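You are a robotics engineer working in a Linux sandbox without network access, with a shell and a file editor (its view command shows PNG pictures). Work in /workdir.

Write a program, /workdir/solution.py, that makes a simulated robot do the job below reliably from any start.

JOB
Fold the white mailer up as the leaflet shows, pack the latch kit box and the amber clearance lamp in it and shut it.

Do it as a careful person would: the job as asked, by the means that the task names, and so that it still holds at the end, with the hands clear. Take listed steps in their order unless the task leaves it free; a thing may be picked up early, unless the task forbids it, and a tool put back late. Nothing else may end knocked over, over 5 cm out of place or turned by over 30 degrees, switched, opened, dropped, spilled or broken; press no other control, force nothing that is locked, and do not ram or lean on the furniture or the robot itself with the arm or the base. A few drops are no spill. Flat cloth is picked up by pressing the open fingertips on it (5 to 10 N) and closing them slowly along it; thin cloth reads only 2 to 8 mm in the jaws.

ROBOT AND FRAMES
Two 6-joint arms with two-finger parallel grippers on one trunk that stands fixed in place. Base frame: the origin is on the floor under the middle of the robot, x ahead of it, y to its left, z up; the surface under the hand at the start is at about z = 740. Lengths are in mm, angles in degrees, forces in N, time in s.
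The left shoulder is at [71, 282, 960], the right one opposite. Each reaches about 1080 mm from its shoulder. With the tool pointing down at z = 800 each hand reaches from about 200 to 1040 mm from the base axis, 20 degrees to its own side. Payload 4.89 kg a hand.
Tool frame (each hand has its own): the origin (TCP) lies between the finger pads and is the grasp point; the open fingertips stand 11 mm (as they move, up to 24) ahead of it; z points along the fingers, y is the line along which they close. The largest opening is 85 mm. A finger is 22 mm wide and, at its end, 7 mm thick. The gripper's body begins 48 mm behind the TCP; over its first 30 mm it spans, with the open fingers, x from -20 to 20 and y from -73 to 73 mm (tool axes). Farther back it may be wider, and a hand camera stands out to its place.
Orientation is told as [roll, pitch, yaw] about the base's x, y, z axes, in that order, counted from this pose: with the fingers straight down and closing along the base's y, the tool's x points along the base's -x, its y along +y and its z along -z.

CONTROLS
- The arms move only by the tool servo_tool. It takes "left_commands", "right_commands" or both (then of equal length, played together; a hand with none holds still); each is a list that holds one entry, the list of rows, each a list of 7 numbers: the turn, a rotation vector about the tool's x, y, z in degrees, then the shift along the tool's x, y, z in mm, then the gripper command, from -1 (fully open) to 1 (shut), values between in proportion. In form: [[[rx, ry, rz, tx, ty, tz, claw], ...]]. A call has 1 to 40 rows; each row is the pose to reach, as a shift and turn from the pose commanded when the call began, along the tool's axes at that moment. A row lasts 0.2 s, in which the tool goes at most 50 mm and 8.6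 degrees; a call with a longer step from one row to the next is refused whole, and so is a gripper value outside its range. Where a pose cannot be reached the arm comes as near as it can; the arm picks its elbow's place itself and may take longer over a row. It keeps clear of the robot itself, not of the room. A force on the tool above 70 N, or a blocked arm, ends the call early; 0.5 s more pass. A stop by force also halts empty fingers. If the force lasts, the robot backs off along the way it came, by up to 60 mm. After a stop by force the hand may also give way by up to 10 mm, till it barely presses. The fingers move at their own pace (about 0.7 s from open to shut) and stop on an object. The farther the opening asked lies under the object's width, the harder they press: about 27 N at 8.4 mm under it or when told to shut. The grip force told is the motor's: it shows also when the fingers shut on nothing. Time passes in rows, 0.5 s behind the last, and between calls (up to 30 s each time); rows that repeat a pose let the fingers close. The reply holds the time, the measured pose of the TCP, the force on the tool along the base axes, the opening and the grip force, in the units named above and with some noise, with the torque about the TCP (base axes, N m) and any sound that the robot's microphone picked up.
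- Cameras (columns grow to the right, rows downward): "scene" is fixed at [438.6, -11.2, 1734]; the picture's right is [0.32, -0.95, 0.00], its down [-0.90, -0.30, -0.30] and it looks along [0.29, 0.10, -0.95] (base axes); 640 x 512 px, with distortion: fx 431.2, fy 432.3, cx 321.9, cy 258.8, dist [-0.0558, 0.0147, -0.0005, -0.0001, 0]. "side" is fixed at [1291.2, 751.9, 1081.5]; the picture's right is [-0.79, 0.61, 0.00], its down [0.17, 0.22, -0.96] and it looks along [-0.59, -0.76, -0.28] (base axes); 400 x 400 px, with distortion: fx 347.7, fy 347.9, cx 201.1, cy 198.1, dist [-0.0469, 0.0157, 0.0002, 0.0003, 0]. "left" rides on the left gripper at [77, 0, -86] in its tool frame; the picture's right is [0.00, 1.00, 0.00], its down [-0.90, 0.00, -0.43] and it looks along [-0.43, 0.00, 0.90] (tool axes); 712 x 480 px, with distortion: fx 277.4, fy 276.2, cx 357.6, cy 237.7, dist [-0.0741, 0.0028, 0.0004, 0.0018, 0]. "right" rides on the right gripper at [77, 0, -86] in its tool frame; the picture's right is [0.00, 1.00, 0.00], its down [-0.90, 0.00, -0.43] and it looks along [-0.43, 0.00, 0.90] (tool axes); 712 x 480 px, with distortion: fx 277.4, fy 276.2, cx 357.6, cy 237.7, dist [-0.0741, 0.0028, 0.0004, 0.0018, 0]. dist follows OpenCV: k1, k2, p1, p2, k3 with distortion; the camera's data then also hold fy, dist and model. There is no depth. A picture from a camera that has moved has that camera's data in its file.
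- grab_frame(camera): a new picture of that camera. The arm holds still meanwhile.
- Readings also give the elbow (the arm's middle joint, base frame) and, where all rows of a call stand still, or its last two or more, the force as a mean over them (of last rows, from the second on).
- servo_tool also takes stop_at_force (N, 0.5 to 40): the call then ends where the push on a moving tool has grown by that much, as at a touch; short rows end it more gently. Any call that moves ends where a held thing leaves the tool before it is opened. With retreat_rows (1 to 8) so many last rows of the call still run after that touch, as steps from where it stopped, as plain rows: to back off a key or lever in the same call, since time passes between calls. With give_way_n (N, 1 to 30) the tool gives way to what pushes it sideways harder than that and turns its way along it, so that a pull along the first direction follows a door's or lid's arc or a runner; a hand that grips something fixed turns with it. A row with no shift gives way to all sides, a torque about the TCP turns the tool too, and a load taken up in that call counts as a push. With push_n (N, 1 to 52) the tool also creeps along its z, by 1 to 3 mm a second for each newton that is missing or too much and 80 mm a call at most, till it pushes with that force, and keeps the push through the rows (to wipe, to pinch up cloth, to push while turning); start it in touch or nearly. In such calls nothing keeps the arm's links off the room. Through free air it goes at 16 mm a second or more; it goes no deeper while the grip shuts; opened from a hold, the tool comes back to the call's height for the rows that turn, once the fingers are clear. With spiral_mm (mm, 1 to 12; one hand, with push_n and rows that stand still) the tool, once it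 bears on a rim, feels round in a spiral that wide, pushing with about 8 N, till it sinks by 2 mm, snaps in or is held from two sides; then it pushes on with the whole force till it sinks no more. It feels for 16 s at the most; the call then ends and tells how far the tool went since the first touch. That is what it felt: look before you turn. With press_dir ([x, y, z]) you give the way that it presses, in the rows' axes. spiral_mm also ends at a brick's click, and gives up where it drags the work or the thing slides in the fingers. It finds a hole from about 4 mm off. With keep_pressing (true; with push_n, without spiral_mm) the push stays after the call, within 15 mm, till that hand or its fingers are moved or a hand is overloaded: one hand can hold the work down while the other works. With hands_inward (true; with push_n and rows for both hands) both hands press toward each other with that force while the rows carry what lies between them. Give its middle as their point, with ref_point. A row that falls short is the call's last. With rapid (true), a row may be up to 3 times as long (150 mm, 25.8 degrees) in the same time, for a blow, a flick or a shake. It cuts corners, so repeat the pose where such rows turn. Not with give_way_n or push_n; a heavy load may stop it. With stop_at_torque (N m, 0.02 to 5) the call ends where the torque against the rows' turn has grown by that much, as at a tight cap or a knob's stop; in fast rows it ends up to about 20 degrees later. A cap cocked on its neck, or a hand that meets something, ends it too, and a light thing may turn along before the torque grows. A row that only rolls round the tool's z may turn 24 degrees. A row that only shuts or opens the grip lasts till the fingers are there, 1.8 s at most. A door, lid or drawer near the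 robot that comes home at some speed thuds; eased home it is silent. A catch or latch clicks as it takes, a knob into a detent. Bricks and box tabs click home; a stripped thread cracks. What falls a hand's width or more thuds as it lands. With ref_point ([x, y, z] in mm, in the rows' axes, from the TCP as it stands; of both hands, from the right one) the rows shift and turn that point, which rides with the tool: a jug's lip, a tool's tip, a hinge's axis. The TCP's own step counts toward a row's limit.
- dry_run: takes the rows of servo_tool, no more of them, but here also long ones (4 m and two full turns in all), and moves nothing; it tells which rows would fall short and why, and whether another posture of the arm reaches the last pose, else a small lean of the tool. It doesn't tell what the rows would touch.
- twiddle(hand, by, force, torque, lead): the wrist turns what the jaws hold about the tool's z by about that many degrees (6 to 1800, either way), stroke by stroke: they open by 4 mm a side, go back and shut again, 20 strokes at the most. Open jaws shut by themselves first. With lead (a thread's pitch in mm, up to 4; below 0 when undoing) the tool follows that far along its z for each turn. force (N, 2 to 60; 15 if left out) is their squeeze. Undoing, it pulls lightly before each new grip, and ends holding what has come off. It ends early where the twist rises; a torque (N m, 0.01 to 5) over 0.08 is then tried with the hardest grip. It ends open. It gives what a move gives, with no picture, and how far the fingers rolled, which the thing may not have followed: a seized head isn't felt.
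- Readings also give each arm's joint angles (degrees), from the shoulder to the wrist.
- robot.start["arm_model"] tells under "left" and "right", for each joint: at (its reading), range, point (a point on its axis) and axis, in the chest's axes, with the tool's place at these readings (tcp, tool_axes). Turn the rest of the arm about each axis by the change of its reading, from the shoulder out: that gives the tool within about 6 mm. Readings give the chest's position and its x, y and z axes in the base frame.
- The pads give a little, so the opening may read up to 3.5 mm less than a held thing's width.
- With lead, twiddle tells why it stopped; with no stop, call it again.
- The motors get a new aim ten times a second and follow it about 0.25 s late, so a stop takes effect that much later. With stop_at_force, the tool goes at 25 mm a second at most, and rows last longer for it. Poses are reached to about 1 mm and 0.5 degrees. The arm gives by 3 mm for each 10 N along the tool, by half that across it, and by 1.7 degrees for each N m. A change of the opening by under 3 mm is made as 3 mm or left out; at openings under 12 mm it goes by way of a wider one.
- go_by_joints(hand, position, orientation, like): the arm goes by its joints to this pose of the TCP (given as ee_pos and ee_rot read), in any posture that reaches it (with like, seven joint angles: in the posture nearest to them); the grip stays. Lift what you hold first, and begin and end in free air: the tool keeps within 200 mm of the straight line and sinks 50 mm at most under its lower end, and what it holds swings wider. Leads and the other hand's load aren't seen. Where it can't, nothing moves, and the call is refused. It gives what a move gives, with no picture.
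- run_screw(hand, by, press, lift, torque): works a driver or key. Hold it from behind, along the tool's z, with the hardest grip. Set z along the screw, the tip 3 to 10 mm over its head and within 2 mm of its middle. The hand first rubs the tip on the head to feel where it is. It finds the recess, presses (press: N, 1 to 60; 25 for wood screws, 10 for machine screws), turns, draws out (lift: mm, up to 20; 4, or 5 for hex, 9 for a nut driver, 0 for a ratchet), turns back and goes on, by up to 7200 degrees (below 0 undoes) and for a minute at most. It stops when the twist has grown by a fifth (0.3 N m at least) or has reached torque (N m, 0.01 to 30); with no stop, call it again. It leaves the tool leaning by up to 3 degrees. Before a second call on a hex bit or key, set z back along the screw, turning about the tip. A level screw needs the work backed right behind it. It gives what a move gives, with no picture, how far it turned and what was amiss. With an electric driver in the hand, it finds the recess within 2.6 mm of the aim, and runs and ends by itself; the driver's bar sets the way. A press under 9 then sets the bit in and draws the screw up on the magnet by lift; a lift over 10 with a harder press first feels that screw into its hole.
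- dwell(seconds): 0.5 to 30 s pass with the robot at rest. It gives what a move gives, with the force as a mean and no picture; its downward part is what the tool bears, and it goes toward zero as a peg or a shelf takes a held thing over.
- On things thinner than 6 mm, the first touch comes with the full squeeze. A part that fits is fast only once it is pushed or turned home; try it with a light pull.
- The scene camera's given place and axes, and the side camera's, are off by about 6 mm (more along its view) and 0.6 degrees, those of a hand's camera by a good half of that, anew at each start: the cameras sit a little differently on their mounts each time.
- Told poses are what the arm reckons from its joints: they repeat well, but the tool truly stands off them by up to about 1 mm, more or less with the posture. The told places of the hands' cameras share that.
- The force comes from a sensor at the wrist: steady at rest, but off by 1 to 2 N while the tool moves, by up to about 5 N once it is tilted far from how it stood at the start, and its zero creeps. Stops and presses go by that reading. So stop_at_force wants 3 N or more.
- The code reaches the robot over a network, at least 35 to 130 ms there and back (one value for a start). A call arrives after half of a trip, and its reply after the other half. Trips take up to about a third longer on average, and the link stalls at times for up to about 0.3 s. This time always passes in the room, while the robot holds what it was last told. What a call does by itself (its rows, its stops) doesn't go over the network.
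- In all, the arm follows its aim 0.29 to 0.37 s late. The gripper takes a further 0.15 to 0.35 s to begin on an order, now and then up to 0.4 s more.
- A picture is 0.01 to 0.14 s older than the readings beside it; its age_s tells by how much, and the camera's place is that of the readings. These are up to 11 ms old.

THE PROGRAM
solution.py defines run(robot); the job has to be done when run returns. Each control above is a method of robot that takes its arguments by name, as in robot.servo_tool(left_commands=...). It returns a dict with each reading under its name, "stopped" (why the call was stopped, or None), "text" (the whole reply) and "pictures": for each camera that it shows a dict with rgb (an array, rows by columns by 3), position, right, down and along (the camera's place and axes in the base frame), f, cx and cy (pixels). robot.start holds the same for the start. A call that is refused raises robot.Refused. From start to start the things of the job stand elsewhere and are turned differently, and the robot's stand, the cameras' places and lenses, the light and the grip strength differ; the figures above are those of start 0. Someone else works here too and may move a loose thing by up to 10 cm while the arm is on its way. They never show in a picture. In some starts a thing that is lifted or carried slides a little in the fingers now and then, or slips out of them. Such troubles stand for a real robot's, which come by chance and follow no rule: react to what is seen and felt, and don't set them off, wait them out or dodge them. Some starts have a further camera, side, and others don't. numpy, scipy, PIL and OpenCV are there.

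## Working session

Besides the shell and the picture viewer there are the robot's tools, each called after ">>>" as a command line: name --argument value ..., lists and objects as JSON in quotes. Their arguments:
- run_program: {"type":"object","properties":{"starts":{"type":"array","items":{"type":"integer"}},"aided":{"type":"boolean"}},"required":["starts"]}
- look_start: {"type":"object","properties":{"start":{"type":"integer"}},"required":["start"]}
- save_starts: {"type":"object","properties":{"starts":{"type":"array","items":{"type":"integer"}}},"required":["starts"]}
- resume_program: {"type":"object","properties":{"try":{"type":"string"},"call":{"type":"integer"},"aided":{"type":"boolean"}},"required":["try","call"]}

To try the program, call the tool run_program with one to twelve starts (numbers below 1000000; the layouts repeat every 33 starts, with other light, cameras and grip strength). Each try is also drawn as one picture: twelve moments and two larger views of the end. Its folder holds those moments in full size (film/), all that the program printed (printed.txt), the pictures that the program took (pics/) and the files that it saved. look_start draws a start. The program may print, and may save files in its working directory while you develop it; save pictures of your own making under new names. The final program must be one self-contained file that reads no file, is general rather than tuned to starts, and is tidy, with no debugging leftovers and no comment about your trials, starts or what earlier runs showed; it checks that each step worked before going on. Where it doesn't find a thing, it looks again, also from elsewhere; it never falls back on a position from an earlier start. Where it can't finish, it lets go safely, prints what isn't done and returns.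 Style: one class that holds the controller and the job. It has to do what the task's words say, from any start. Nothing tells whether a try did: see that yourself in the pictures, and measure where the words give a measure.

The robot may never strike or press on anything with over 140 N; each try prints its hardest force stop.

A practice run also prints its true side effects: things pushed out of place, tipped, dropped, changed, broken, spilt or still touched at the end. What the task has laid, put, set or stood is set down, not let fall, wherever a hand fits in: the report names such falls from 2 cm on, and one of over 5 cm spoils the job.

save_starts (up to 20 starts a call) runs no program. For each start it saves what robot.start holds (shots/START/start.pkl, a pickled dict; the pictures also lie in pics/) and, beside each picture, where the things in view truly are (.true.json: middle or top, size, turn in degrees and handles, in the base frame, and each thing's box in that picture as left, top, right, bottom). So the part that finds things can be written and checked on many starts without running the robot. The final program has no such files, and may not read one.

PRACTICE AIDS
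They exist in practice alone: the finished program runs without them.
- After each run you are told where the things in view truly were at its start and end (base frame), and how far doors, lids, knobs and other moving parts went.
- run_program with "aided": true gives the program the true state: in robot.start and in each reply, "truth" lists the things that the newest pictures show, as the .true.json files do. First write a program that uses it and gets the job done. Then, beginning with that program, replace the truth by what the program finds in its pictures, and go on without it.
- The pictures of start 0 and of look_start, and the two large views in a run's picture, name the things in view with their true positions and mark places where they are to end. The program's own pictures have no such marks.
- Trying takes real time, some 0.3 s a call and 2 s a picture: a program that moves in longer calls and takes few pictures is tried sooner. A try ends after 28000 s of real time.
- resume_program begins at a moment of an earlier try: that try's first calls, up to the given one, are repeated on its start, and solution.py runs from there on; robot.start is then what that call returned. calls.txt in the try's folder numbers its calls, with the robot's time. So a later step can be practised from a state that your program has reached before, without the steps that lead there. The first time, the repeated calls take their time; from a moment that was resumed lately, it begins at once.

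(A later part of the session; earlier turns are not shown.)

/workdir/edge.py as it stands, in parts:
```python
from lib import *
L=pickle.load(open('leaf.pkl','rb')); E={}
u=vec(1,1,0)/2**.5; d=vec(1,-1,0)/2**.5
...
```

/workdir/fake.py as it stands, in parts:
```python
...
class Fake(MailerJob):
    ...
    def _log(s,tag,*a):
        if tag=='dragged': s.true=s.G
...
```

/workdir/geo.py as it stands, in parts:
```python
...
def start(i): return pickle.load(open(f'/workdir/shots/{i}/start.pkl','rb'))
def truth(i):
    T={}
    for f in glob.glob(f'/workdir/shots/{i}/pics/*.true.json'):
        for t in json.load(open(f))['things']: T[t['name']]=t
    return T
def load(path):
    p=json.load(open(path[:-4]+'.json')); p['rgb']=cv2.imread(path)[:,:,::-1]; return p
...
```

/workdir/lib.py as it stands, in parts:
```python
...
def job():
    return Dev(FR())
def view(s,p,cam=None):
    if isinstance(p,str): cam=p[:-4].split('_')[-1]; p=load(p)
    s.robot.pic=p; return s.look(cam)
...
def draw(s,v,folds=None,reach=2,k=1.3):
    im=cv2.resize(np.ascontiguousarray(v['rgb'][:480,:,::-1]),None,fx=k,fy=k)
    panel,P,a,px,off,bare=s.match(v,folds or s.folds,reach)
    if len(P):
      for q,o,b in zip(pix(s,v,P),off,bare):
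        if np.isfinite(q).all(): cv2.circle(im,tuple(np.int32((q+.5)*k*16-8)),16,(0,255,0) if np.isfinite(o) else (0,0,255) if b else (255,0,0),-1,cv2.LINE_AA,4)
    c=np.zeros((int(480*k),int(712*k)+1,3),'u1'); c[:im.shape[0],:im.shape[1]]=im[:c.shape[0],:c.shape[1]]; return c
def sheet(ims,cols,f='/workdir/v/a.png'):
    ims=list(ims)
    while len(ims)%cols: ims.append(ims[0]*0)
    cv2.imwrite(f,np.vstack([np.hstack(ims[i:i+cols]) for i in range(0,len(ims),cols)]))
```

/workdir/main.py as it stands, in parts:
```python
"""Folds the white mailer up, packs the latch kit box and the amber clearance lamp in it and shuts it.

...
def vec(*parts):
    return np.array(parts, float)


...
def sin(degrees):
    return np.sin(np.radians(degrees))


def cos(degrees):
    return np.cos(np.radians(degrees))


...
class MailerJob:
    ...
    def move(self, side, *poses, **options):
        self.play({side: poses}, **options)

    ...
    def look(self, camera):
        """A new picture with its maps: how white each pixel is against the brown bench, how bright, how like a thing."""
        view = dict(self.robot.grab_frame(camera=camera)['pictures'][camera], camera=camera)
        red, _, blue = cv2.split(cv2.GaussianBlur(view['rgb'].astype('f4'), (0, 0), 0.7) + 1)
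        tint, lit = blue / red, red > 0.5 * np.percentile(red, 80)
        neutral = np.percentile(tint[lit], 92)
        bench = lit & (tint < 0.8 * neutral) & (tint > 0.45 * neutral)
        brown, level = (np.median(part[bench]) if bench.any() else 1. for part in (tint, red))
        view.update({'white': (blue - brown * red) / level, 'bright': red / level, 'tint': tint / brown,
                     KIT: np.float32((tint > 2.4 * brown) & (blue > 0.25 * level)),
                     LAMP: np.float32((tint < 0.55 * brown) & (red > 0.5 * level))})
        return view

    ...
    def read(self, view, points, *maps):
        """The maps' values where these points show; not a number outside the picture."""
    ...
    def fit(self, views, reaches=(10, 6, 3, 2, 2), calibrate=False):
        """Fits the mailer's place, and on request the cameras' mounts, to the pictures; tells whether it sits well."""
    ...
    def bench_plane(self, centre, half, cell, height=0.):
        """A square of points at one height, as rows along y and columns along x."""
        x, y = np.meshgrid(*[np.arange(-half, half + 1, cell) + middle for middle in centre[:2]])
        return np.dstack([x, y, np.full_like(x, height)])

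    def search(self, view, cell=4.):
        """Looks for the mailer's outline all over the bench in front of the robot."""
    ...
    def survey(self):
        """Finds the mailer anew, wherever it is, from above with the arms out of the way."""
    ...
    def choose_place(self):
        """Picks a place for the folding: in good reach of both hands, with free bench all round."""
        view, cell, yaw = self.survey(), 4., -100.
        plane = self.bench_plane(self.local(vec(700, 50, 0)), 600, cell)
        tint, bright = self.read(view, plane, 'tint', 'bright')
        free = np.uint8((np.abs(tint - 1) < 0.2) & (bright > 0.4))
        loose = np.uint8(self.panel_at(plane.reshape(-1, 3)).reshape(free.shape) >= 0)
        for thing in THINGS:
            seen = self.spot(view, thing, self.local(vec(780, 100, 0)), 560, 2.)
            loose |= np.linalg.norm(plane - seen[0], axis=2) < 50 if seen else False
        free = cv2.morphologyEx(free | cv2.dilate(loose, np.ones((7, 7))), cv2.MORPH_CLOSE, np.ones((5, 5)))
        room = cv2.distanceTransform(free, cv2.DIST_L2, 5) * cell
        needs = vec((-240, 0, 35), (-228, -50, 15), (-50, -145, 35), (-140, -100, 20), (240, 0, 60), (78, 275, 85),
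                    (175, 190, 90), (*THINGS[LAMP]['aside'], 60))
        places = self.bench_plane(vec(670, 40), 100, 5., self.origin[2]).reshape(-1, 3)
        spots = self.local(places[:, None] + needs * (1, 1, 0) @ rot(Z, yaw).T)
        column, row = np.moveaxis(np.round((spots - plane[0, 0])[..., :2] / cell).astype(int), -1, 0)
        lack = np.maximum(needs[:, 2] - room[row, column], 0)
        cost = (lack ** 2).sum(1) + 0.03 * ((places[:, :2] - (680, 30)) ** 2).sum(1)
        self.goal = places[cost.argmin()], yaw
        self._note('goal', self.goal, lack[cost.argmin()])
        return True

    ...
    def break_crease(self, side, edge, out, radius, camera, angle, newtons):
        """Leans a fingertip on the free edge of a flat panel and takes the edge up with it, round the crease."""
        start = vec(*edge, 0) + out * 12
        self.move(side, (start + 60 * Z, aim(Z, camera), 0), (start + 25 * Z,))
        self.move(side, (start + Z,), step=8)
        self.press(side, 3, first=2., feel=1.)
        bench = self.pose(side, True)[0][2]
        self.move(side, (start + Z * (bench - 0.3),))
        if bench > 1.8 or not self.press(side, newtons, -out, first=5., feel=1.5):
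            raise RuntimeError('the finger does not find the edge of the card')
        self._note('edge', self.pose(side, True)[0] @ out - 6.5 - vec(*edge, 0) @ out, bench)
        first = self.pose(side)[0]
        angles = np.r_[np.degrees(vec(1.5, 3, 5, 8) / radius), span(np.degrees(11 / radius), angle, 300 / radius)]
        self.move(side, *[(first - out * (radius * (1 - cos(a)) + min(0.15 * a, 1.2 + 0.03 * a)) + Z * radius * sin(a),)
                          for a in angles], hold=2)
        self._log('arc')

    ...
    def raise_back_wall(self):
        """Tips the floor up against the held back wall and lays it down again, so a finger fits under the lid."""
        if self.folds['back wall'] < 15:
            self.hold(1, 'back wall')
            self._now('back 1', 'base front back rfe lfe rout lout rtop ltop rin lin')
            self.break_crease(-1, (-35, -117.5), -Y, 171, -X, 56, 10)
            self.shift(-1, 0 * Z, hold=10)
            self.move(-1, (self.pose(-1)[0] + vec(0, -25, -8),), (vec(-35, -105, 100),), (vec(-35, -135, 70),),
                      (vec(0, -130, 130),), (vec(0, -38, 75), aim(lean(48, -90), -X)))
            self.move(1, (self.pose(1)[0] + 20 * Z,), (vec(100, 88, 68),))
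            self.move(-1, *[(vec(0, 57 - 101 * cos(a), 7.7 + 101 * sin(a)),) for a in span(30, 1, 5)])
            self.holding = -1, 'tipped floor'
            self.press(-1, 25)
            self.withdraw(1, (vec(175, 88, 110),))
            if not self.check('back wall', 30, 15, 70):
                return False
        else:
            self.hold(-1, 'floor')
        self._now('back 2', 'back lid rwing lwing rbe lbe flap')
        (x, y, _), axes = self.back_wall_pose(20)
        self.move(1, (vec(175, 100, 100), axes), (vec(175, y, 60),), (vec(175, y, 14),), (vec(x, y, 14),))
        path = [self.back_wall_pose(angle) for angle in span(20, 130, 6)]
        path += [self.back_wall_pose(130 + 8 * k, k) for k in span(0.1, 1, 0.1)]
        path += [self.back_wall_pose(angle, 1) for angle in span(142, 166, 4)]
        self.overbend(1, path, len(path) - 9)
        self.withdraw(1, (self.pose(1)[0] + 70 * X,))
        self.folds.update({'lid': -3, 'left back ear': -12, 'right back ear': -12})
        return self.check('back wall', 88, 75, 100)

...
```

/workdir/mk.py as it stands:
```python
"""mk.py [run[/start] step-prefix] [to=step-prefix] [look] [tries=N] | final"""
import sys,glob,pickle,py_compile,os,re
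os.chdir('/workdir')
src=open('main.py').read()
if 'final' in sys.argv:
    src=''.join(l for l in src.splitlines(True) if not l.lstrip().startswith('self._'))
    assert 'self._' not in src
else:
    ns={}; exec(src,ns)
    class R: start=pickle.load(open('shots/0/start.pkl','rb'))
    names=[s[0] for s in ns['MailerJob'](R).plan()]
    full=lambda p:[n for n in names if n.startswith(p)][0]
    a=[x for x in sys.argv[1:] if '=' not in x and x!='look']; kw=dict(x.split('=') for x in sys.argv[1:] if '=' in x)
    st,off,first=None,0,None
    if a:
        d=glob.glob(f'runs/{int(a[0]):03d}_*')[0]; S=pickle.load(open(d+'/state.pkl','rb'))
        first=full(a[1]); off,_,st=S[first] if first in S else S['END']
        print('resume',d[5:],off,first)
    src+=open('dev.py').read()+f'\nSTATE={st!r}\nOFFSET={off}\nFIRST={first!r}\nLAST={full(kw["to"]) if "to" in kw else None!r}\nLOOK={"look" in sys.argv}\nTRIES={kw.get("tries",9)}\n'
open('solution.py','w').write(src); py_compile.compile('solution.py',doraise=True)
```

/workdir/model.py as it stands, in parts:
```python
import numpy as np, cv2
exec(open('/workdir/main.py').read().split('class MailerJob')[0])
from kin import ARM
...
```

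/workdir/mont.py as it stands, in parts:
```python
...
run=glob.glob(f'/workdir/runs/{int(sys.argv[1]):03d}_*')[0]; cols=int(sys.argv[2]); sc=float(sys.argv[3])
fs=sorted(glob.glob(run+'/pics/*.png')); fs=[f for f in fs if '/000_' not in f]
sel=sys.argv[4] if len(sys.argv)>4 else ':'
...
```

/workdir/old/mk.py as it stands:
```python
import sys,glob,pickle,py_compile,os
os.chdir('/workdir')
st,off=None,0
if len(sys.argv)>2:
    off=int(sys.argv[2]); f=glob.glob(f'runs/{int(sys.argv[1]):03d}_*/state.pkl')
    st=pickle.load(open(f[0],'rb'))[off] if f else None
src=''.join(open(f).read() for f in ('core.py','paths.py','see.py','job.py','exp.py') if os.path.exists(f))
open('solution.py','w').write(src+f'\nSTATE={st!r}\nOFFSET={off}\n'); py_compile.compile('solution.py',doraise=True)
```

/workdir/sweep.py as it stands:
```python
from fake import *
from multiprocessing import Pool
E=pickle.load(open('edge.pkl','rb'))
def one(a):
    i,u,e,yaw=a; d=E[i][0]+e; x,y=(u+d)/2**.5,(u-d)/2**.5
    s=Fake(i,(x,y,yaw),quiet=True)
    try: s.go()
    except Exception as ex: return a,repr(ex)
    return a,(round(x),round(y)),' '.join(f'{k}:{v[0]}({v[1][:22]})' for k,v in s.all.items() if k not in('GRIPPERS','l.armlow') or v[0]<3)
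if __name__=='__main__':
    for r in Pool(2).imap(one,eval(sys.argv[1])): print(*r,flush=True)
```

```bash
cd /workdir && python3 - <<'E'
s=open('main.py').read()
s=s.replace("self.survey(), 4., -100.","self.survey(), 4., -105.")
s=s.replace("(places[:, :2] - (680, 30))","(places[:, :2] - (650, 0))").replace("self.bench_plane(vec(670, 40), 100, 5.","self.bench_plane(vec(640, 20), 80, 5.")
s=s.replace("(vec(175, y, 14),), (vec(x, y, 14),))","(vec(175, y, 18),), (vec(x, y, 18),))")
open('main.py','w').write(s)
E
cat > t1.py <<'E'
from lib import *
E=pickle.load(open('edge.pkl','rb')); L=pickle.load(open('leaf.pkl','rb')); G={}
for i in range(33):
    s=job(); v=view(s,start(i)['pictures']['scene'],'scene'); s.T={k.replace('white mailer ',''):t for k,t in truth(i).items()}
    s.survey=lambda: v
    notes=[]; s._note=lambda *a:notes.append(a); s._fitted=lambda *a:None
    ok=s.search(v); f=s.fit([v]); s.choose_place(); x,y=s.goal[0][:2]; G[i]=(x,y,s.goal[1])
    print(i,s.goal[0][:2],'u',round((x+y)/2**.5),'e',round((x-y)/2**.5-E[i][0]),'leaf u',round(L[i][0].sum()/2**.5),notes[-1][2])
pickle.dump(G,open('goals.pkl','wb'))
E
python3 t1.py
```

```text
0 [720.  95.] u 576 e 157 leaf u 366 [ 0. 11. 27. 16. 40.  0.  0.  0.]
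1 [650.  -5.] u 456 e 179 leaf u 361 [0.  0.  0.6 0.  0.  6.7 0.  0. ]
2 [620.  45.] u 470 e 176 leaf u 450 [0. 0. 3. 0. 0. 5. 0. 0.]
3 [690.  25.] u 506 e 176 leaf u 380 [0.  0.  6.2 0.  0.  1.  2.  0. ]
4 [670. 100.] u 544 e 182 leaf u 448 [ 0.   0.   0.   0.  33.6 29.1 18.   0. ]
5 [720.  85.] u 569 e 174 leaf u 371 [1.4 0.  8.6 0.  0.  8.3 7.6 0. ]
6 [645.   0.] u 456 e 179 leaf u 457 [0.  0.  3.  0.  0.  4.3 0.  0. ]
7 [695.  65.] u 537 e 170 leaf u 359 [0.  0.  5.4 0.  7.3 5.8 0.  0. ]
8 [650.  15.] u 470 e 169 leaf u 378 [0.  0.  7.  2.4 0.  3.5 0.  0. ]
9 [645. -10.] u 449 e 191 leaf u 397 [0.6 0.  0.  0.  0.  0.  0.  0. ]
10 [720.  75.] u 562 e 170 leaf u 402 [ 0.   0.6 12.6  3.2  0.   7.5  0.5  0. ]
11 [625.  50.] u 477 e 177 leaf u 443 [0.  0.  2.2 0.  4.9 5.1 0.  0. ]
12 [675. 100.] u 548 e 169 leaf u 438 [ 0.   2.2 11.   4.  10.5 14.7 25.3  0. ]
13 [700.  60.] u 537 e 170 leaf u 348 [ 0.   0.  11.   4.   4.  13.8  0.   0. ]
14 [645.  15.] u 467 e 164 leaf u 378 [ 0.   7.  18.2  8.8  0.  14.7  0.   0. ]
15 [635.   5.] u 453 e 170 leaf u 376 [ 0.   0.  11.   3.2  0.  12.3  0.   0. ]
16 [685. 100.] u 555 e 168 leaf u 467 [ 0.   2.2 13.4  5.6  0.  16.3  0.   0. ]
17 [685.  35.] u 509 e 175 leaf u 372 [0.  0.  7.  0.  0.  5.9 1.3 0. ]
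18 [650.  70.] u 509 e 181 leaf u 448 [0.  0.  0.  0.  0.  5.  2.1 0. ]
19 [690.  40.] u 516 e 171 leaf u 409 [0.  0.  7.  0.  0.  7.4 0.  0. ]
20 [640.  30.] u 474 e 163 leaf u 378 [0.  7.  3.  0.  0.  1.1 0.  0. ]
21 [680.  45.] u 513 e 171 leaf u 376 [ 0.   0.   9.4  4.   0.  12.3  0.   0. ]
22 [705.  60.] u 541 e 171 leaf u 477 [ 0.   0.6 11.8  4.   4.  18.6  0.   0. ]
23 [650.   0.] u 460 e 170 leaf u 335 [0.  0.6 0.  0.  0.  1.  0.  0. ]
24 [645.  50.] u 491 e 184 leaf u 447 [0.  0.  0.  0.  0.  0.2 0.  0. ]
25 [655.  15.] u 474 e 179 leaf u 358 [0.  0.  0.  0.  0.  1.  0.  0.8]
26 [640.  80.] u 509 e 174 leaf u 458 [0. 0. 7. 0. 0. 9. 0. 0.]
27 [660.  20.] u 481 e 169 leaf u 363 [0.  3.  2.2 0.  0.  3.5 0.  0. ]
28 [655.  -5.] u 460 e 177 leaf u 410 [0.  0.  3.  0.  0.  6.6 0.  0. ]
29 [590.  85.] u 477 e 174 leaf u 467 [0.  0.  7.  0.  0.  5.9 2.1 0. ]
30 [655.  25.] u 481 e 164 leaf u 441 [ 0.   0.  18.2  0.   0.  13.1  0.   0. ]
31 [670.  30.] u 495 e 170 leaf u 416 [0.  0.  6.2 0.  0.  6.7 0.  0.1]
32 [690.  50.] u 523 e 173 leaf u 396 [ 0.   0.   8.6  0.   1.6 20.3  0.   0. ]
```

```bash
cd /workdir && sed -i 's/(78, 275, 85)/(78, 275, 55)/' main.py && time python3 sweep.py "[(i,455 if E[i][1]<30 else 480,185,-105) for i in range(33)]"
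```

```text
(0, 480, 185, -105) (672, 7) r.LEAF:36(raise the back wall/ba)
(1, 455, 185, -105) (653, -10) 
(2, 480, 185, -105) (634, 45) l.elbow:22(pack the latch kit box)
(3, 455, 185, -105) (660, -17) r.LEAF:29(raise the back wall/ba)
(4, 480, 185, -105) (626, 52) 
(5, 455, 185, -105) (647, -4) 
(6, 480, 185, -105) (666, 13) 
(7, 455, 185, -105) (647, -4) 
(8, 455, 185, -105) (651, -7) 
(9, 455, 185, -105) (645, -1) 
(10, 455, 185, -105) (655, -11) r.LEAF:43(raise the back wall/ba)
(11, 480, 185, -105) (633, 46) 
(12, 480, 185, -105) (639, 40) 
(13, 455, 185, -105) (653, -9) 
(14, 455, 185, -105) (651, -8) r.LEAF:40(raise the back wall/ba)
(15, 455, 185, -105) (647, -4) 
(16, 480, 185, -105) (644, 35) 
(17, 455, 185, -105) (654, -11) r.LEAF:31(raise the back wall/ba)
(18, 480, 185, -105) (632, 47) l.elbow:23(pack the latch kit box)
(19, 455, 185, -105) (657, -13) 
(20, 455, 185, -105) (642, 1) 
(21, 455, 185, -105) (649, -6) r.LEAF:43(raise the back wall/ba)
(22, 480, 185, -105) (672, 7) 
(23, 455, 185, -105) (658, -14) r.LEAF:43(raise the back wall/ba)
(24, 480, 185, -105) (638, 41) 
(25, 455, 185, -105) (646, -3) 
(26, 480, 185, -105) (627, 52) 
(27, 455, 185, -105) (653, -10) 
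(28, 455, 185, -105) (658, -14) 
(29, 480, 185, -105) (600, 79) ARMS:34(raise the front wall/f)
(30, 480, 185, -105) (669, 10) 
(31, 455, 185, -105) (653, -9) 
(32, 455, 185, -105) (651, -7) 
real	1m41.548s
user	3m14.759s
sys	0m0.353s
```

```bash
cd /workdir && python3 mk.py tries=1
```

```text
(no output)
```

>>> run_program --starts '[0]' --aided true

```text
start 0: the program ran to its end; ended at 194 s after 106 calls; force stops 0; side effects: none; picture: runs/039_start0/film.png
truly, at the start (base frame, mm): white mailer middle [728.0, 112.0, 741.0], turned -115.0 degrees; latch kit box middle [972.0, 298.0, 749.0], turned -121.0 degrees; white mailer inside top [732.0, 110.0, 743.0], turned -115.0 degrees; amber clearance lamp middle [506.0, -120.0, 749.0], turned -150.0 degrees; white mailer right inner wall middle [645.0, -63.0, 741.0], turned to 0.0 degrees (shut 90.0, open 0.0); white mailer left front ear middle [701.0, 251.0, 741.0], turned to -0.0 degrees (shut 90.0, open 0.0); white mailer right wall top middle [660.0, -32.0, 741.0], turned to 0.0 degrees (shut 90.0, open 0.0); white mailer right outer wall middle [675.0, -1.0, 741.0], turned to -0.0 degrees (shut 90.0, open 0.0); white mailer right front ear middle [604.0, 45.0, 741.0], turned to -0.0 degrees (shut 90.0, open 0.0); white mailer left wall top middle [797.0, 257.0, 741.0], turned to 0.0 degrees (shut 90.0, open 0.0); white mailer left inner wall middle [812.0, 287.0, 741.0], turned to 0.0 degrees (shut 90.0, open 0.0); white mailer left outer wall middle [782.0, 225.0, 741.0], turned to -0.0 degrees (shut 90.0, open 0.0); white mailer front wall middle [651.0, 149.0, 741.0], turned to 0.0 degrees (shut 90.0, open 0.0); white mailer right back ear middle [756.0, -27.0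, 741.0], turned to 0.0 degrees (shut 90.0, open 0.0); brown bullet plug middle [656.0, -372.0, 746.0], turned 45.0 degrees; brown bullet plug middle [634.0, -395.0, 746.0], turned 45.0 degrees
truly, at the end (base frame, mm): white mailer middle [662.0, 10.0, 742.0], turned -106.0 degrees; latch kit box middle [972.0, 298.0, 749.0], turned -121.0 degrees; white mailer inside top [666.0, 9.0, 743.0], turned -106.0 degrees; amber clearance lamp middle [422.0, -107.0, 749.0], turned -139.0 degrees; white mailer right inner wall middle [608.0, -177.0, 742.0], turned to -0.0 degrees (shut 90.0, open 0.0); white mailer left inner wall middle [715.0, 196.0, 742.0], turned to -0.0 degrees (shut 90.0, open 0.0); white mailer right wall top middle [618.0, -144.0, 742.0], turned to 0.0 degrees (shut 90.0, open 0.0); white mailer left wall top middle [706.0, 163.0, 742.0], turned to 0.2 degrees (shut 90.0, open 0.0); white mailer left front ear middle [612.0, 142.0, 743.0], turned to 0.0 degrees (shut 90.0, open 0.0); white mailer right front ear middle [550.0, -76.0, 743.0], turned to 0.0 degrees (shut 90.0, open 0.0); white mailer right outer wall middle [627.0, -110.0, 742.0], turned to 0.1 degrees (shut 90.0, open 0.0); white mailer left outer wall middle [696.0, 130.0, 742.0], turned to 0.0 degrees (shut 90.0, open 0.0); white mailer right back ear middle [711.0, -123.0, 742.0], turned to 0.2 degrees (shut 90.0, open 0.0); white mailer left back ear middle [774.0, 96.0, 742.0], turned to 0.1 degrees (shut 90.0, open 0.0); white mailer front wall middle [580.0, 33.0, 743.0], turned to 0.0 degrees (shut 90.0, open 0.0); brown bullet plug middle [656.0, -372.0, 746.0], turned 45.0 degrees
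truly, parts that move: white mailer right inner wall turns from 90 (shut) to 0 (open) degrees: 0 at the start, 0 to 0 on the way, -0 at the end; white mailer left front ear turns from 90 (shut) to 0 (open) degrees: -0 at the start, -0 to 0.1 on the way, 0 at the end; white mailer right wall top turns from 90 (shut) to 0 (open) degrees: 0 at the start, 0 to 0 on the way, 0 at the end; white mailer right outer wall turns from 90 (shut) to 0 (open) degrees: -0 at the start, -0 to 0.1 on the way, 0.1 at the end; white mailer right front ear turns from 90 (shut) to 0 (open) degrees: -0 at the start, -0 to -0 on the way, 0 at the end; white mailer left wall top turns from 90 (shut) to 0 (open) degrees: 0 at the start, 0 to 0.3 on the way, 0.2 at the end; white mailer left inner wall turns from 90 (shut) to 0 (open) degrees: 0 at the start, 0 to 0 on the way, -0 at the end; white mailer left outer wall turns from 90 (shut) to 0 (open) degrees: -0 at the start, -0 to 0.1 on the way, 0 at the end
e lamp [85.2 35.4]
== lay the blank ready #18 t=24
   search (1.7920889854431152, np.float64(0.0), array([-1.2,  2.5,  0. ]))
   fit [734.4 110.3] -115.0 moved [ 1.2 -2.5 -0. ] n 381/0 sd 0.26 
   drag [124.8 -18.3   0. ] 10.0
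   pressed l [-122.3   -3.     5.6] F[ 0.2 -1.6  6.6] g0.0 r [123.   82.7   5.7] F[ 1.2 -0.3  9.4] g0.0 
   dragged l [  3.2 -44.    5.6] F[-4.2  0.1  7.3] g0.0 r [228.8  86.6   3.6] F[-1.5  0.8  4.8] g0.0 
   search (1.8461112976074219, np.float64(9.0), array([ 98.8, -13.5,   0. ]))
   fit [679.4  26.5] -106.8 moved [ 0.4 -0.9 -0.7] n 378/0 sd 0.25 
   drag [24.7 -7.6  0. ] 1.8
   pressed l [-125.1    5.1    5.8] F[-0.3 -1.8  7.3] g0.0 r [125.5  74.9   5.5] F[ 0.5 -1.   8.8] g0.0 
   dragged l [-102.2   -5.8    5.7] F[-3.5  0.1  6.9] g0.0 r [145.6  72.    5.5] F[-3.4  0.6  9.3] g0.0 
   search (1.7556675672531128, np.float64(3.0), array([25.2, -5.6,  0. ]))
   fit [667.    7.3] -105.3 moved [-3.3 -0.6 -1.6] n 378/0 sd 0.25 
   drag [ 2.7 -1.3  0. ] 0.3
== check the cameras #56 t=98
   search (1.840314269065857, np.float64(0.0), array([ 0.6, -0.4,  0. ]))
   fit [667.    7.3] -105.3 moved [-0.6  0.5 -0. ] n 378/0 sd 0.25 
   fit [659.5   9.4] -105.9 moved [-0.1 -7.8 -0.5] n 2280/0 sd 0.14 ERR [ 0.6 -0.6] -0.1
   mounts [-1.83, -0.64, 2.16, -0.0, -0.05, 0.33] [2.84, -4.48, 1.65, -0.24, -0.05, 0.32] [-2.14, 3.97, -2.39, -0.09, -0.08, 0.54] 738.4955507368761
== raise the back wall #67 t=113
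   held r [40.5 87.3 10. ] F[ 1.9 -5.1 23.2] g0.0 
   fit [659.5   9.5] -105.8 moved [-0.1 -0.   0.1] n 786/0 sd 0.18 ERR [ 0.5 -0.7] -0.0
   edge -2.9 1.3
   arc l [-35.1 -40.  142.6] F[ 0.2 -0.7 -0.3] g0.0 r [40.8 89.   9.8] F[ 2.  -1.5 22.2] g0.0 
   fit [661.4   9.6] -106.2 moved [-0.6  1.8 -0.5] n 425/126 sd 0.22 ERR [ 0.1 -0.6] -0.2
   fit [661.5   9.7] -106.2 moved [-0.1  0.   0. ] n 428/126 sd 0.23 ERR [ 0.  -0.5] -0.2
Trouble: the mailer is not where it was
   at locate:504 < locate:1107 < check:520 < raise_back_wall:673 < attempt:1002
   trouble l [ -0.4 -43.6   8.2] F[-2.2 -3.4 18.6] g0.0 
  FAILED raise_back_wall ()
Not done: raise the back wall, bend the front wall, raise the front wall, fold the right back ear, fold the right front ear, fold the left back ear, fold the left front ear, square the front wall, square the back wall, bend the left wall, lock the left wall, bend the right wall, lock the right wall, pack the latch kit box, pack the amber clearance lamp, fold the right wing, fold the left wing, fold the tuck flap, shut the lid
```

```bash
cd /workdir && ls runs/039_start0/pics | grep png | tr '\n' ' '; cat > show.py <<'E'
"""show.py run fit-index [name=angle ...]: the model over the pictures of one fit"""
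from lib import *
import sys
def entry(run,k):
    d=glob.glob(f'/workdir/runs/{int(run):03d}_*')[0]; log=[e for e in pickle.load(open(d+'/log.pkl','rb')) if e['kind']=='fit']
    e=log[k]; s=job(); s.origin,s.yaw,s.folds,s.mounts=e['origin'].copy(),e['yaw'],dict(e['folds']),{c:m.copy() for c,m in e['mounts'].items()}
    P=sorted(p for p in glob.glob(d+'/pics/*.png') if not p.split('/')[-1].startswith('000'))
    views=[view(s,P[i]) for i,c in e['views']]; assert all(v['camera']==c for v,(i,c) in zip(views,e['views']))
    return s,views,e,len(log)
if __name__=='__main__':
    s,views,e,n=entry(sys.argv[1],int(sys.argv[2])); print(n,'fits; truth',e['truth'],{k:v for k,v in e['angles'].items() if abs(v)>1},'\nmodel',{k:v for k,v in s.folds.items() if v})
    for a in sys.argv[3:]:
        if '=' in a: k,v=a.split('='); s.folds[k.replace('_',' ')]=float(v)
    if 'true' in sys.argv: s.folds.update({k:v for k,v in e['angles'].items() if k in s.folds})
    if 'nofit' not in sys.argv: s.fit(views)
    sheet([draw(s,v,k=1.1) for v in views[:4]],2)
E
python3 show.py 39 -1
```

```text
000_left.png 000_right.png 000_scene.png 000_side.png 002_scene.png 003_scene.png 004_scene.png 007_right.png 021_scene.png 023_scene.png 049_scene.png 070_scene.png 072_scene.png 074_left.png 075_right.png 078_left.png 079_right.png 081_left.png 082_right.png 092_left.png 093_right.png 094_scene.png 123_left.png 124_right.png 125_scene.png 9 fits; truth [ 662.     9.5 -106. ] {} 
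model {'back wall': 30}
   fit [661.4   9.6] -106.2 moved [ 0.  0. -0.] n 424/126 sd 0.22 
```

View /workdir/v/a.png

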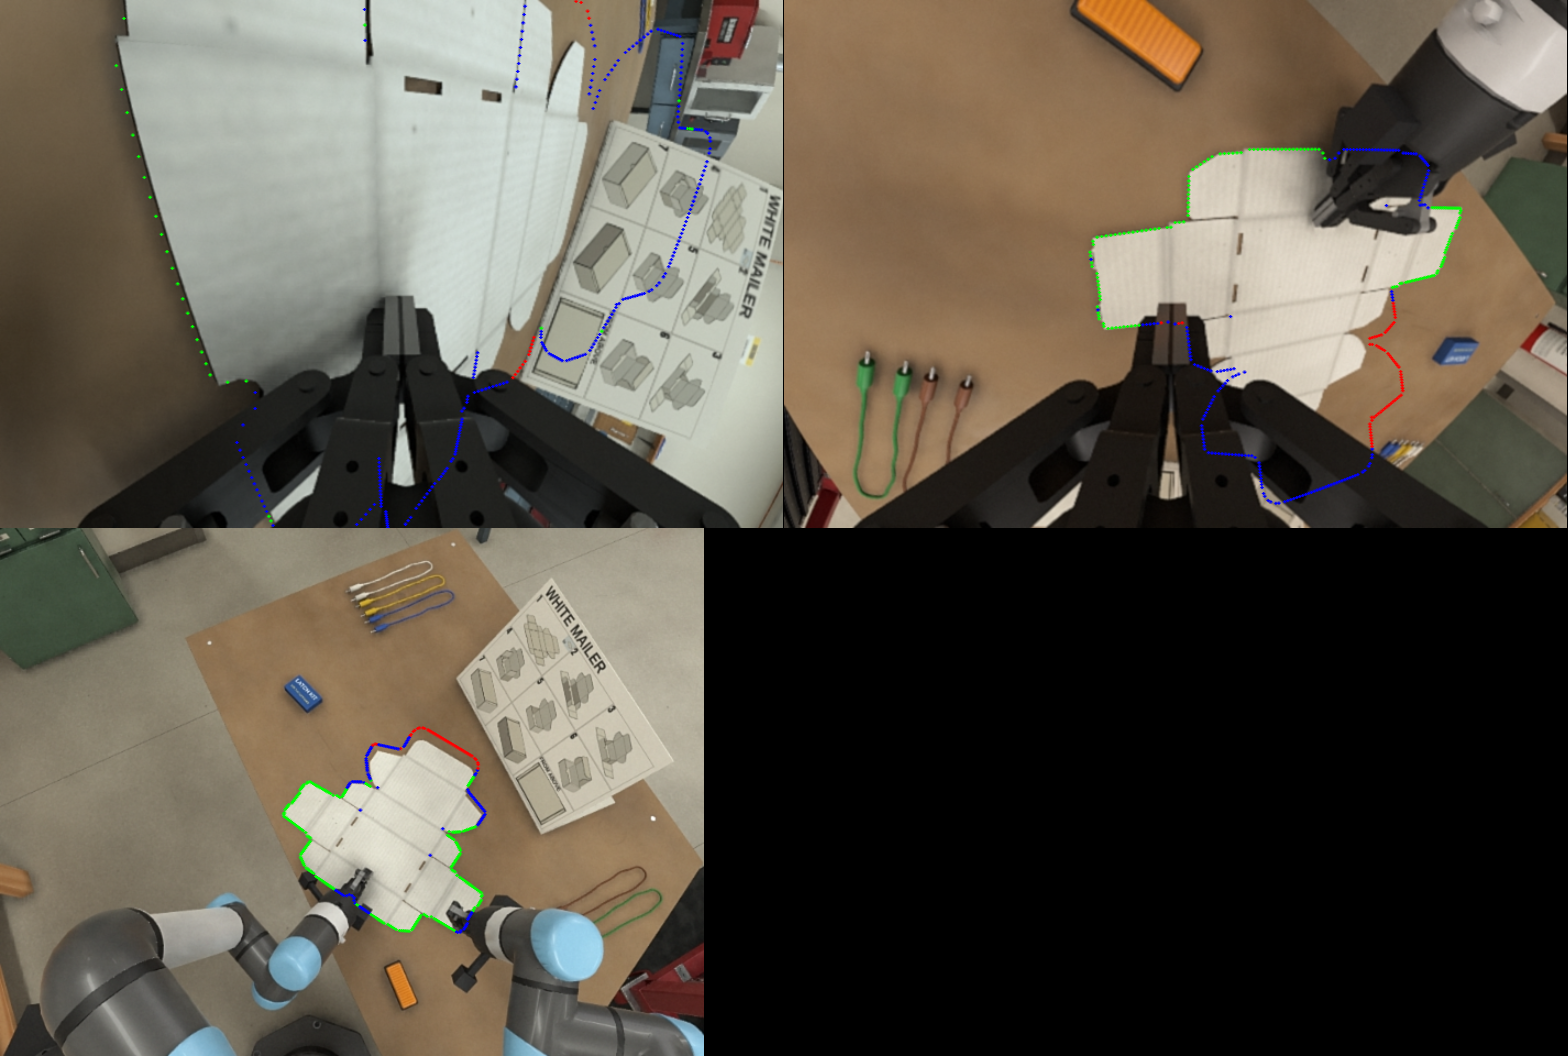

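```bash
cd /workdir && grep -n "def break\|def lift\|def arc" -A24 old/job.py old/paths.py | cut -d- -f3- | head -70; grep -h "edge\|arc" runs/0[0-3]*/printed.txt | cut -c1-200 | head -40; sed -n 92,125p runs/039_start0/calls.txt | cut -c1-200
```

```text
old/job.py:13:    def break_crease(self, hand, edge, out, radius, camera, angle=48., newtons=10.):
        """Leans a finger on a flat panel's free edge and takes the edge up with it."""
        for attempt in range(3):
            start = vec(*edge, 0) + out * 12
            self.move(hand, (start + 30 * Z, aim(Z, camera), 0), (start + Z,))
            self.press(hand, 3, feel=1.)
            bench = self.tip(hand)[2]
            self.go(hand, start + Z * (bench - 0.3))
            push = self.press(hand, newtons, -out, first=5., feel=1.5)
            found = self.tip(hand) @ out - 6.5
            print('   edge', hand, round(push, 1), round(found - vec(*edge, 0) @ out, 1), round(bench, 1))
            if push > 7:
                break
            self.shift(hand, 10 * Z)
        first = self.local(hand)[0]
        angles = np.r_[np.degrees(vec(1.5, 3, 5, 8) / radius), span(np.degrees(11 / radius), angle, 300 / radius)]
        self.move(hand, *[(first - out * (radius * (1 - cos(a)) + min(0.15 * a, 1.2 + 0.03 * a)) + Z * radius * sin(a),)
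                          for a in angles], hold=2)
        return found

    def raise_back_wall(self):
        self._now('back 1', 'base front back rfe lfe rout lout rtop ltop rin lin')
        HR = aim(lean(35, 0), Z)
        self.play({'right': [(vec(40, 88, 80), HR, 0)], 'left': [(vec(0, -130, 80), aim(Z, -X), 0)]})
        self.hold_down('right', (40, 88), HR)

old/job.py:60:    def break_front_wall(self):
        self._now('front 1', '', back=90, lid=-3, lbe=-14, rbe=-14)
        H3 = aim(lean(45, 180), Z)
        self.move('left', (self.local('left')[0] + Z * 20,), (vec(-25, -70, 50), aim(lean(20, 225), -Y)), (vec(-45, -50, 45), H3))
        self.hold_down('left', (-45, -16), H3, 35)
        self.locate()
        self._now('front 2', 'front')
        self.move('right', (vec(175, -130, 100), aim(Z, X)), (vec(-23, -130, 60),))
        self.break_crease('right', (-23, -117.5), -Y, 63, X, 56, 12)
        self._rep('arc')

    def hold_flap(self, side):
        """Two spread fingertips on a flat side flap keep the mailer from turning."""
        self.hold_down(HAND[side], *mirror(side, (185, 0, 0), aim(lean(28, 0), Z)), 30, 66)

    def raise_front_wall(self):
        self.shift('right', -Y * 45)
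        self._ang('scene')
        self._now('front 3', '', front=28)
        self.move('left', (self.local('left')[0] + Z * 25,), (vec(-185, -25, 40),))
        self.hold_flap(-1)
        self.locate()
        self._rep('held')
        self._now('front 4', 'front lfe rfe')
        tip, R = front_wall_pose(20)

old/job.py:136:    def break_side(self, side):
        hand = HAND[side]
        self._now('side 1', 'rin lin')
        self.move(hand, (vec(240 * side, 20, 80), aim(Z, -Y)))
        self.break_crease(hand, (225 * side, 0), X * side, 65, -Y, 52, 9)
        self._rep('arc', hand)
        self._ang('scene', 'side')
        self.shift(hand, X * side * 45)
        self._ang('scene', 'side')
        self._rep('broken')

    def raise_side(self, side):
        hand = HAND[side]
        self._now('side 2', 'rin lin rout lout rtop ltop')
        path = [inner_wall_pose(0, 10), inner_wall_pose(0, 25), inner_wall_pose(12, 30)] + [outer_wall_pose(a) for a in span(40, 91, 7)]
        path = [mirror(side, *pose) for pose in path]
        tip, R = path[0]
        self.move(hand, (vec(250 * side, tip[1], 40), R), (vec(245 * side, *tip[1:]),))
edge None (array([ -35.3, -122. ,    0.7]), array([-0.2, -1.4,  0. ])) (array([59.7, 19.9,  9.6]), array([1. , 0. , 3.1])) []
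edge stopped in row 15 (l [  20.2 -127.2    0.9] F[ 1.4 -2.5 -0.6] [29.9 20.   9.2] F[ 5.3 -3.3 30.5] []
edge stopped in row 18 (l [  22.2 -122.1    0.3] F[ 1.1 -2.9 -0.4] []
arc 4  [  22.3 -121.6    3.7] F[ 0.7 -5.2 -1.4] []
arc 8  [  21.8 -121.3    8.1] F[-0.2 -3.6 -1.3] []
arc 16  [  22.2 -118.1   17.3] F[ 0.8 -0.5 -0.7] []
arc 24  [  22.  -115.1   25.9] F[-0.4  0.1 -0.2] []
arc 32  [  22.3 -110.8   33.8] F[ 0.  -0.8 -0.6] []
arc 40  [  22.4 -106.    40.6] F[-0.1 -0.6 -0.4] []
edge stopped in row 19 (l [  21.8 -122.1    0. ] F[ 0.7 -2.5  1.7] []
arc 12  [  21.6 -119.9   12. ] F[-1.  -7.5 -2. ] []
arc 24  [  21.3 -115.5   24.8] F[-0.6 -8.9 -1.3] []
arc 36  [  21.6 -108.2   37.3] F[-1.4 -8.   0.4] []
arc 48  [ 21.7 -98.2  48. ] F[-0.6 -7.9  2.8] []
edge r [131.3 180.2   2.5] F[1.1 0.5 0.7] g0.0 #36
arc r [110.1 179.6  43.7] F[0.2 0.2 0.1] g0.0 #37
edge r [141.  180.2   0.1] F[ 6.6 -1.4  1.2] g0.0 #42
arc r [119.2 180.4  42.9] F[ 3.9 -0.6  2.6] g0.0 #43
   edge left 7.2 -3.6 0.3
arc l [-35.2 -73.6 115.2] F[-2.7 -5.8  2.4] g0.0 r [40.3 86.8  8.3] F[ 1.7 -1.1 24.2] g0.0 #23
   edge left 1.9 -7.6 0.3
arc l [-34.9 -37.3 142.4] F[ 0.6 -1.  -0.5] g0.0 r [39.3 88.2  8.4] F[ 1.5 -5.4 24.5] g0.0 #26
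   edge left 8.9 -3.5 -0.1
arc l [-34.9 -40.5 142.7] F[-3.4 -6.   5.2] g0.0 r [39.6 90.6  8.2] F[ 1.   1.3 22.9] g0.0 #14
   edge left 8.7 -3.6 0.1
arc l [-35.8 -39.5 143. ] F[-3.7 -6.4  6.9] g0.0 r [39.8 90.8  8.4] F[ 1.   1.7 22.7] g0.0 #42
   edge right 9.1 -3.1 -0.5
arc l [-25.8  27.1   4.9] F[ 1.1  0.7 18.5] g0.0 r [ 40.5 -91.2  47.9] F[-0.   0.2 -0.2] g0.0 #96
   edge right 11.7 -3.4 -0.3
arc l [-25.8  27.3   4.9] F[ 1.3 -0.7 32.9] g0.0 r [-22.6 -88.2  54. ] F[ 1.8 -7.7  6.3] g0.0 #100
   edge right 10.4 -2.8 -0.3
arc l [-25.5  25.5   4.9] F[-0.5 -0.2 32.3] g0.0 r [201.6   0.4  50.9] F[6.7 0.2 7.9] g0.0 #163
   edge left 8.7 -3.6 0.1
   edge right 10.6 -3.2 -0.3
arc l [-46.3 -12.5  10. ] F[ 0.7  2.5 25.6] g0.0 r [-21.8 -87.9  53.4] F[ 3.3 -7.9  5.8] g0.0 #88
   edge right 8.4 -2.9 -0.3
arc r [195.4  -0.   80.2] F[-0.3 -0.1 -0.3] g0.0 #153
   edge right 9.9 -3.2 -0.4
arc r [199.2   1.   52.8] F[4.6 0.6 5.4] g0.0 #172
   edge left 8.5 -2.4 -0.1
92 164.8 s servo_tool
93 166.4 s servo_tool
94 168.6 s servo_tool
95 170.1 s servo_tool
96 171.7 s servo_tool
97 173.8 s servo_tool
98 175.4 s servo_tool
99 176.8 s servo_tool
100 182.3 s servo_tool
101 182.4 s grab_frame
102 182.6 s grab_frame
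103 182.7 s grab_frame
104 185.4 s servo_tool
105 187.6 s servo_tool
106 193.7 s servo_tool
```

```bash
cd /workdir && grep -n "def press" -A16 old/core.py; python3 - <<'E'
s=open('/workdir/main.py').read()
old=s[s.index("        self.move(side, *[(first - out * (radius"):s.index("        self._log('arc')")]
new='''        self._log('edge')
        arc = [(first - out * (radius * (1 - cos(a)) + min(0.15 * a, 1.2 + 0.03 * a)) + Z * radius * sin(a),)
               for a in angles]
        for k in range(0, len(arc), 2):
            self.move(side, *arc[k:k + 2], hold=2)
            self._log('arc')
'''
open('/workdir/main_t.py','w').write(s)
open('/workdir/main.py','w').write(s.replace(old,new))
E
python3 mk.py 39 "raise the back" tries=1; mv main_t.py main.py
```

```text
143:    def press(self, hand, newtons, way=-Z, first=2., feel=2., limit=16.):
144-        """Leans on what lies just ahead with about this force; gives the force reached."""
145-        self.shift(hand, 0 * way, hold=2)
146-        zero, push, depth, gone = self.force(hand), 0., first, 0.
147-        while push < 0.85 * newtons and gone < limit:
148-            self.shift(hand, way * depth, step=1.5, hold=2)
149-            push, gone = (zero - self.force(hand)) @ way, gone + depth
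150-            depth = feel if push < 3 else np.clip((newtons - push) / 4.5, 0.7, 5.)
151-        return push
152-
153-    # ---- development only
154-    def pic(self, cam):
155-        r = self.robot.grab_frame(camera=cam)
156-        self.truth = {t['name'].replace('white mailer ', ''): t for t in r.get('truth', [])}
157-        return r['pictures'][cam]
158-
159-    def _ang(self, *cams, tag=''):
resume 039_start0 67 raise the back wall
```

>>> resume_program --try "039_start0" --call 67 --aided true

```text
start 0: the program ran to its end; ended at 407 s after 135 calls; force stops 0; side effects: ml box left inner is still touched; picture: runs/040_start0/film.png
truly, at the start (base frame, mm): white mailer middle [728.0, 112.0, 741.0], turned -115.0 degrees; latch kit box middle [972.0, 298.0, 749.0], turned -121.0 degrees; white mailer inside top [732.0, 110.0, 743.0], turned -115.0 degrees; amber clearance lamp middle [506.0, -120.0, 749.0], turned -150.0 degrees; white mailer right inner wall middle [645.0, -63.0, 741.0], turned to 0.0 degrees (shut 90.0, open 0.0); white mailer left front ear middle [701.0, 251.0, 741.0], turned to -0.0 degrees (shut 90.0, open 0.0); white mailer right wall top middle [660.0, -32.0, 741.0], turned to 0.0 degrees (shut 90.0, open 0.0); white mailer right outer wall middle [675.0, -1.0, 741.0], turned to -0.0 degrees (shut 90.0, open 0.0); white mailer right front ear middle [604.0, 45.0, 741.0], turned to -0.0 degrees (shut 90.0, open 0.0); white mailer left wall top middle [797.0, 257.0, 741.0], turned to 0.0 degrees (shut 90.0, open 0.0); white mailer left inner wall middle [812.0, 287.0, 741.0], turned to 0.0 degrees (shut 90.0, open 0.0); white mailer left outer wall middle [782.0, 225.0, 741.0], turned to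 -0.0 degrees (shut 90.0, open 0.0); white mailer front wall middle [651.0, 149.0, 741.0], turned to 0.0 degrees (shut 90.0, open 0.0); white mailer right back ear middle [756.0, -27.0, 741.0], turned to 0.0 degrees (shut 90.0, open 0.0); brown bullet plug middle [656.0, -372.0, 746.0], turned 45.0 degrees; brown bullet plug middle [634.0, -395.0, 746.0], turned 45.0 degrees
truly, at the end (base frame, mm): white mailer middle [667.0, 10.0, 742.0], turned -105.0 degrees; latch kit box middle [972.0, 298.0, 749.0], turned -121.0 degrees; white mailer inside top [671.0, 9.0, 743.0], turned -105.0 degrees; amber clearance lamp middle [422.0, -107.0, 749.0], turned -139.0 degrees; white mailer left inner wall middle [717.0, 198.0, 741.0], turned to 0.7 degrees (shut 90.0, open 0.0); white mailer left wall top middle [708.0, 165.0, 741.0], turned to -0.7 degrees (shut 90.0, open 0.0); white mailer left outer wall middle [699.0, 131.0, 742.0], turned to -0.0 degrees (shut 90.0, open 0.0); white mailer left front ear middle [632.0, 136.0, 770.0], turned to -18.1 degrees (shut 90.0, open 0.0); white mailer left back ear middle [762.0, 100.0, 770.0], turned to -24.6 degrees (shut 90.0, open 0.0); white mailer left lid wing middle [770.0, 91.0, 854.0], turned to 0.1 degrees (shut 90.0, open 0.0); white mailer right front ear middle [609.0, -69.0, 775.0], turned to 86.1 degrees (shut 90.0, open 0.0); white mailer right lid wing middle [715.0, -112.0, 854.0], turned to 2.3 degrees (shut 90.0, open 0.0); white mailer right inner wall middle [617.0, -177.0, 742.0], turned to -0.1 degrees (shut 90.0, open 0.0); white mailer right wall top middle [626.0, -144.0, 742.0], turned to 0.0 degrees (shut 90.0, open 0.0); white mailer right outer wall middle [635.0, -111.0, 742.0], turned to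 0.1 degrees (shut 90.0, open 0.0); white mailer right back ear middle [677.0, -87.0, 775.0], turned to 86.5 degrees (shut 90.0, open 0.0)
truly, parts that move: white mailer right inner wall turns from 90 (shut) to 0 (open) degrees: 0 at the start, -0.1 to 0 on the way, -0.1 at the end; white mailer left front ear turns from 90 (shut) to 0 (open) degrees: -0 at the start, -39 to 0.1 on the way, -18.1 at the end; white mailer right wall top turns from 90 (shut) to 0 (open) degrees: 0 at the start, 0 to 0.1 on the way, 0 at the end; white mailer right outer wall turns from 90 (shut) to 0 (open) degrees: -0 at the start, -0 to 2.8 on the way, 0.1 at the end; white mailer right front ear turns from 90 (shut) to 0 (open) degrees: -0 at the start, -39 to 145.1 on the way, 86.1 at the end; white mailer left wall top turns from 90 (shut) to 0 (open) degrees: 0 at the start, -0.7 to 0.3 on the way, -0.7 at the end; white mailer left inner wall turns from 90 (shut) to 0 (open) degrees: 0 at the start, 0 to 0.8 on the way, 0.7 at the end; white mailer left outer wall turns from 90 (shut) to 0 (open) degrees: -0 at the start, -0.3 to 1.7 on the way, -0 at the end
1.3] F[-0.4 -9.2  0. ] g0.0 
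   arc l [-45.9 -13.9  11.6] F[ 2.9 -2.5 29.4] g0.0 r [ -22.8 -119.2    6.1] F[ 0.5 -8.7 -1. ] g0.0 
   arc l [-45.9 -13.5  11.6] F[ 2.9 -1.5 29.2] g0.0 r [ -23.  -117.5   14.4] F[-0.  -9.9 -1.1] g0.0 
   arc l [-46.1 -13.1  11.5] F[ 2.9 -0.5 29. ] g0.0 r [ -22.8 -114.1   23.2] F[  0.8 -10.8   0. ] g0.0 
   arc l [-46.2 -12.9  11.5] F[ 2.7  0.2 28.7] g0.0 r [ -22.9 -108.9   33.6] F[  0.7 -11.7   2.1] g0.0 
   arc l [-46.2 -12.9  11.5] F[ 2.7  0.2 28.7] g0.0 r [ -23.2 -101.7   43.2] F[  1.2 -10.1   4.1] g0.0 
   arc l [-46.2 -12.7  11.5] F[ 2.7  0.7 28.6] g0.0 r [-23.1 -93.1  51.2] F[ 1.5 -9.6  5.7] g0.0 
   arc l [-46.2 -12.7  11.5] F[ 2.6  0.8 28.5] g0.0 r [-23.4 -88.9  54.1] F[ 0.5 -8.1  5.9] g0.0 
   arc l [-46.2 -12.7  11.5] F[ 2.6  0.8 28.5] g0.0 r [-23.4 -88.9  54.1] F[ 0.5 -8.1  5.9] g0.0 
   fit [664.1   9.6] -105.7 moved [-0.8  3.2  0.6] n 640/26 sd 0.20 ERR [ 0.2 -0.9] -0.1
   scan front wall: 27.5 (228, median 3) true 26.4 Fwall=26 LBear=-25 lid=-7 Rwing=2
== raise the front wall #166 t=309
   held l [-184.4    1.1    7.9] F[ 6.  -3.  27.3] g70.0 
   fit [663.3   9.7] -105.6 moved [ 0.1 -0.8  0.1] n 712/13 sd 0.19 ERR [ 0.7 -0.7] -0.1
   over l [-185.     2.5    8. ] F[ 4.6 -0.9 26. ] g70.0 r [-50.2 -14.4  30.8] F[ 5.  -9.  23.5] g0.0 
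   fit [666.2   9.5] -104.9 moved [-0.5  2.9  0.7] n 713/16 sd 0.22 ERR [ 0.7 -0.6] -0.0
   scan front wall: 87.5 (121, median -78) true None LBear=-25 LFear=-18 RFear=-18 Rwing=2
== fold the right back ear #186 t=361
   over l [-184.5    1.8    7.8] F[ 4.9 -2.1 26.9] g70.4 r [62.2 28.3 26.3] F[ 1.7 -0.6  1.1] g0.0 
   fit [666.1   9.5] -105.0 moved [-0.  -0.1 -0.1] n 646/19 sd 0.21 ERR [ 0.7 -0.7] -0.1
   scan right back ear: 85.0 (25, median 4) true 86.5 LBear=-25 LFear=-18 RBear=86 RFear=-18 Rwing=2
== fold the right front ear #194 t=385
   over l [-184.8    2.     7.8] F[ 4.6 -2.3 26.9] g70.4 r [ 63.9 -22.8  26. ] F[1.3 0.7 1.6] g0.0 
   fit [666.    9.6] -105.0 moved [ 0.  -0.1 -0. ] n 625/15 sd 0.21 ERR [ 0.8 -0.8] -0.1
   scan right front ear: -2.5 (26, median 1) true 86.1 LBear=-25 LFear=-18 RBear=86 RFear=86 Rwing=2
  FAILED fold_ear (1, -1)
Not done: fold the right front ear, fold the left back ear, fold the left front ear, square the front wall, square the back wall, bend the left wall, lock the left wall, bend the right wall, lock the right wall, pack the latch kit box, pack the amber clearance lamp, fold the right wing, fold the left wing, fold the tuck flap, shut the lid
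```

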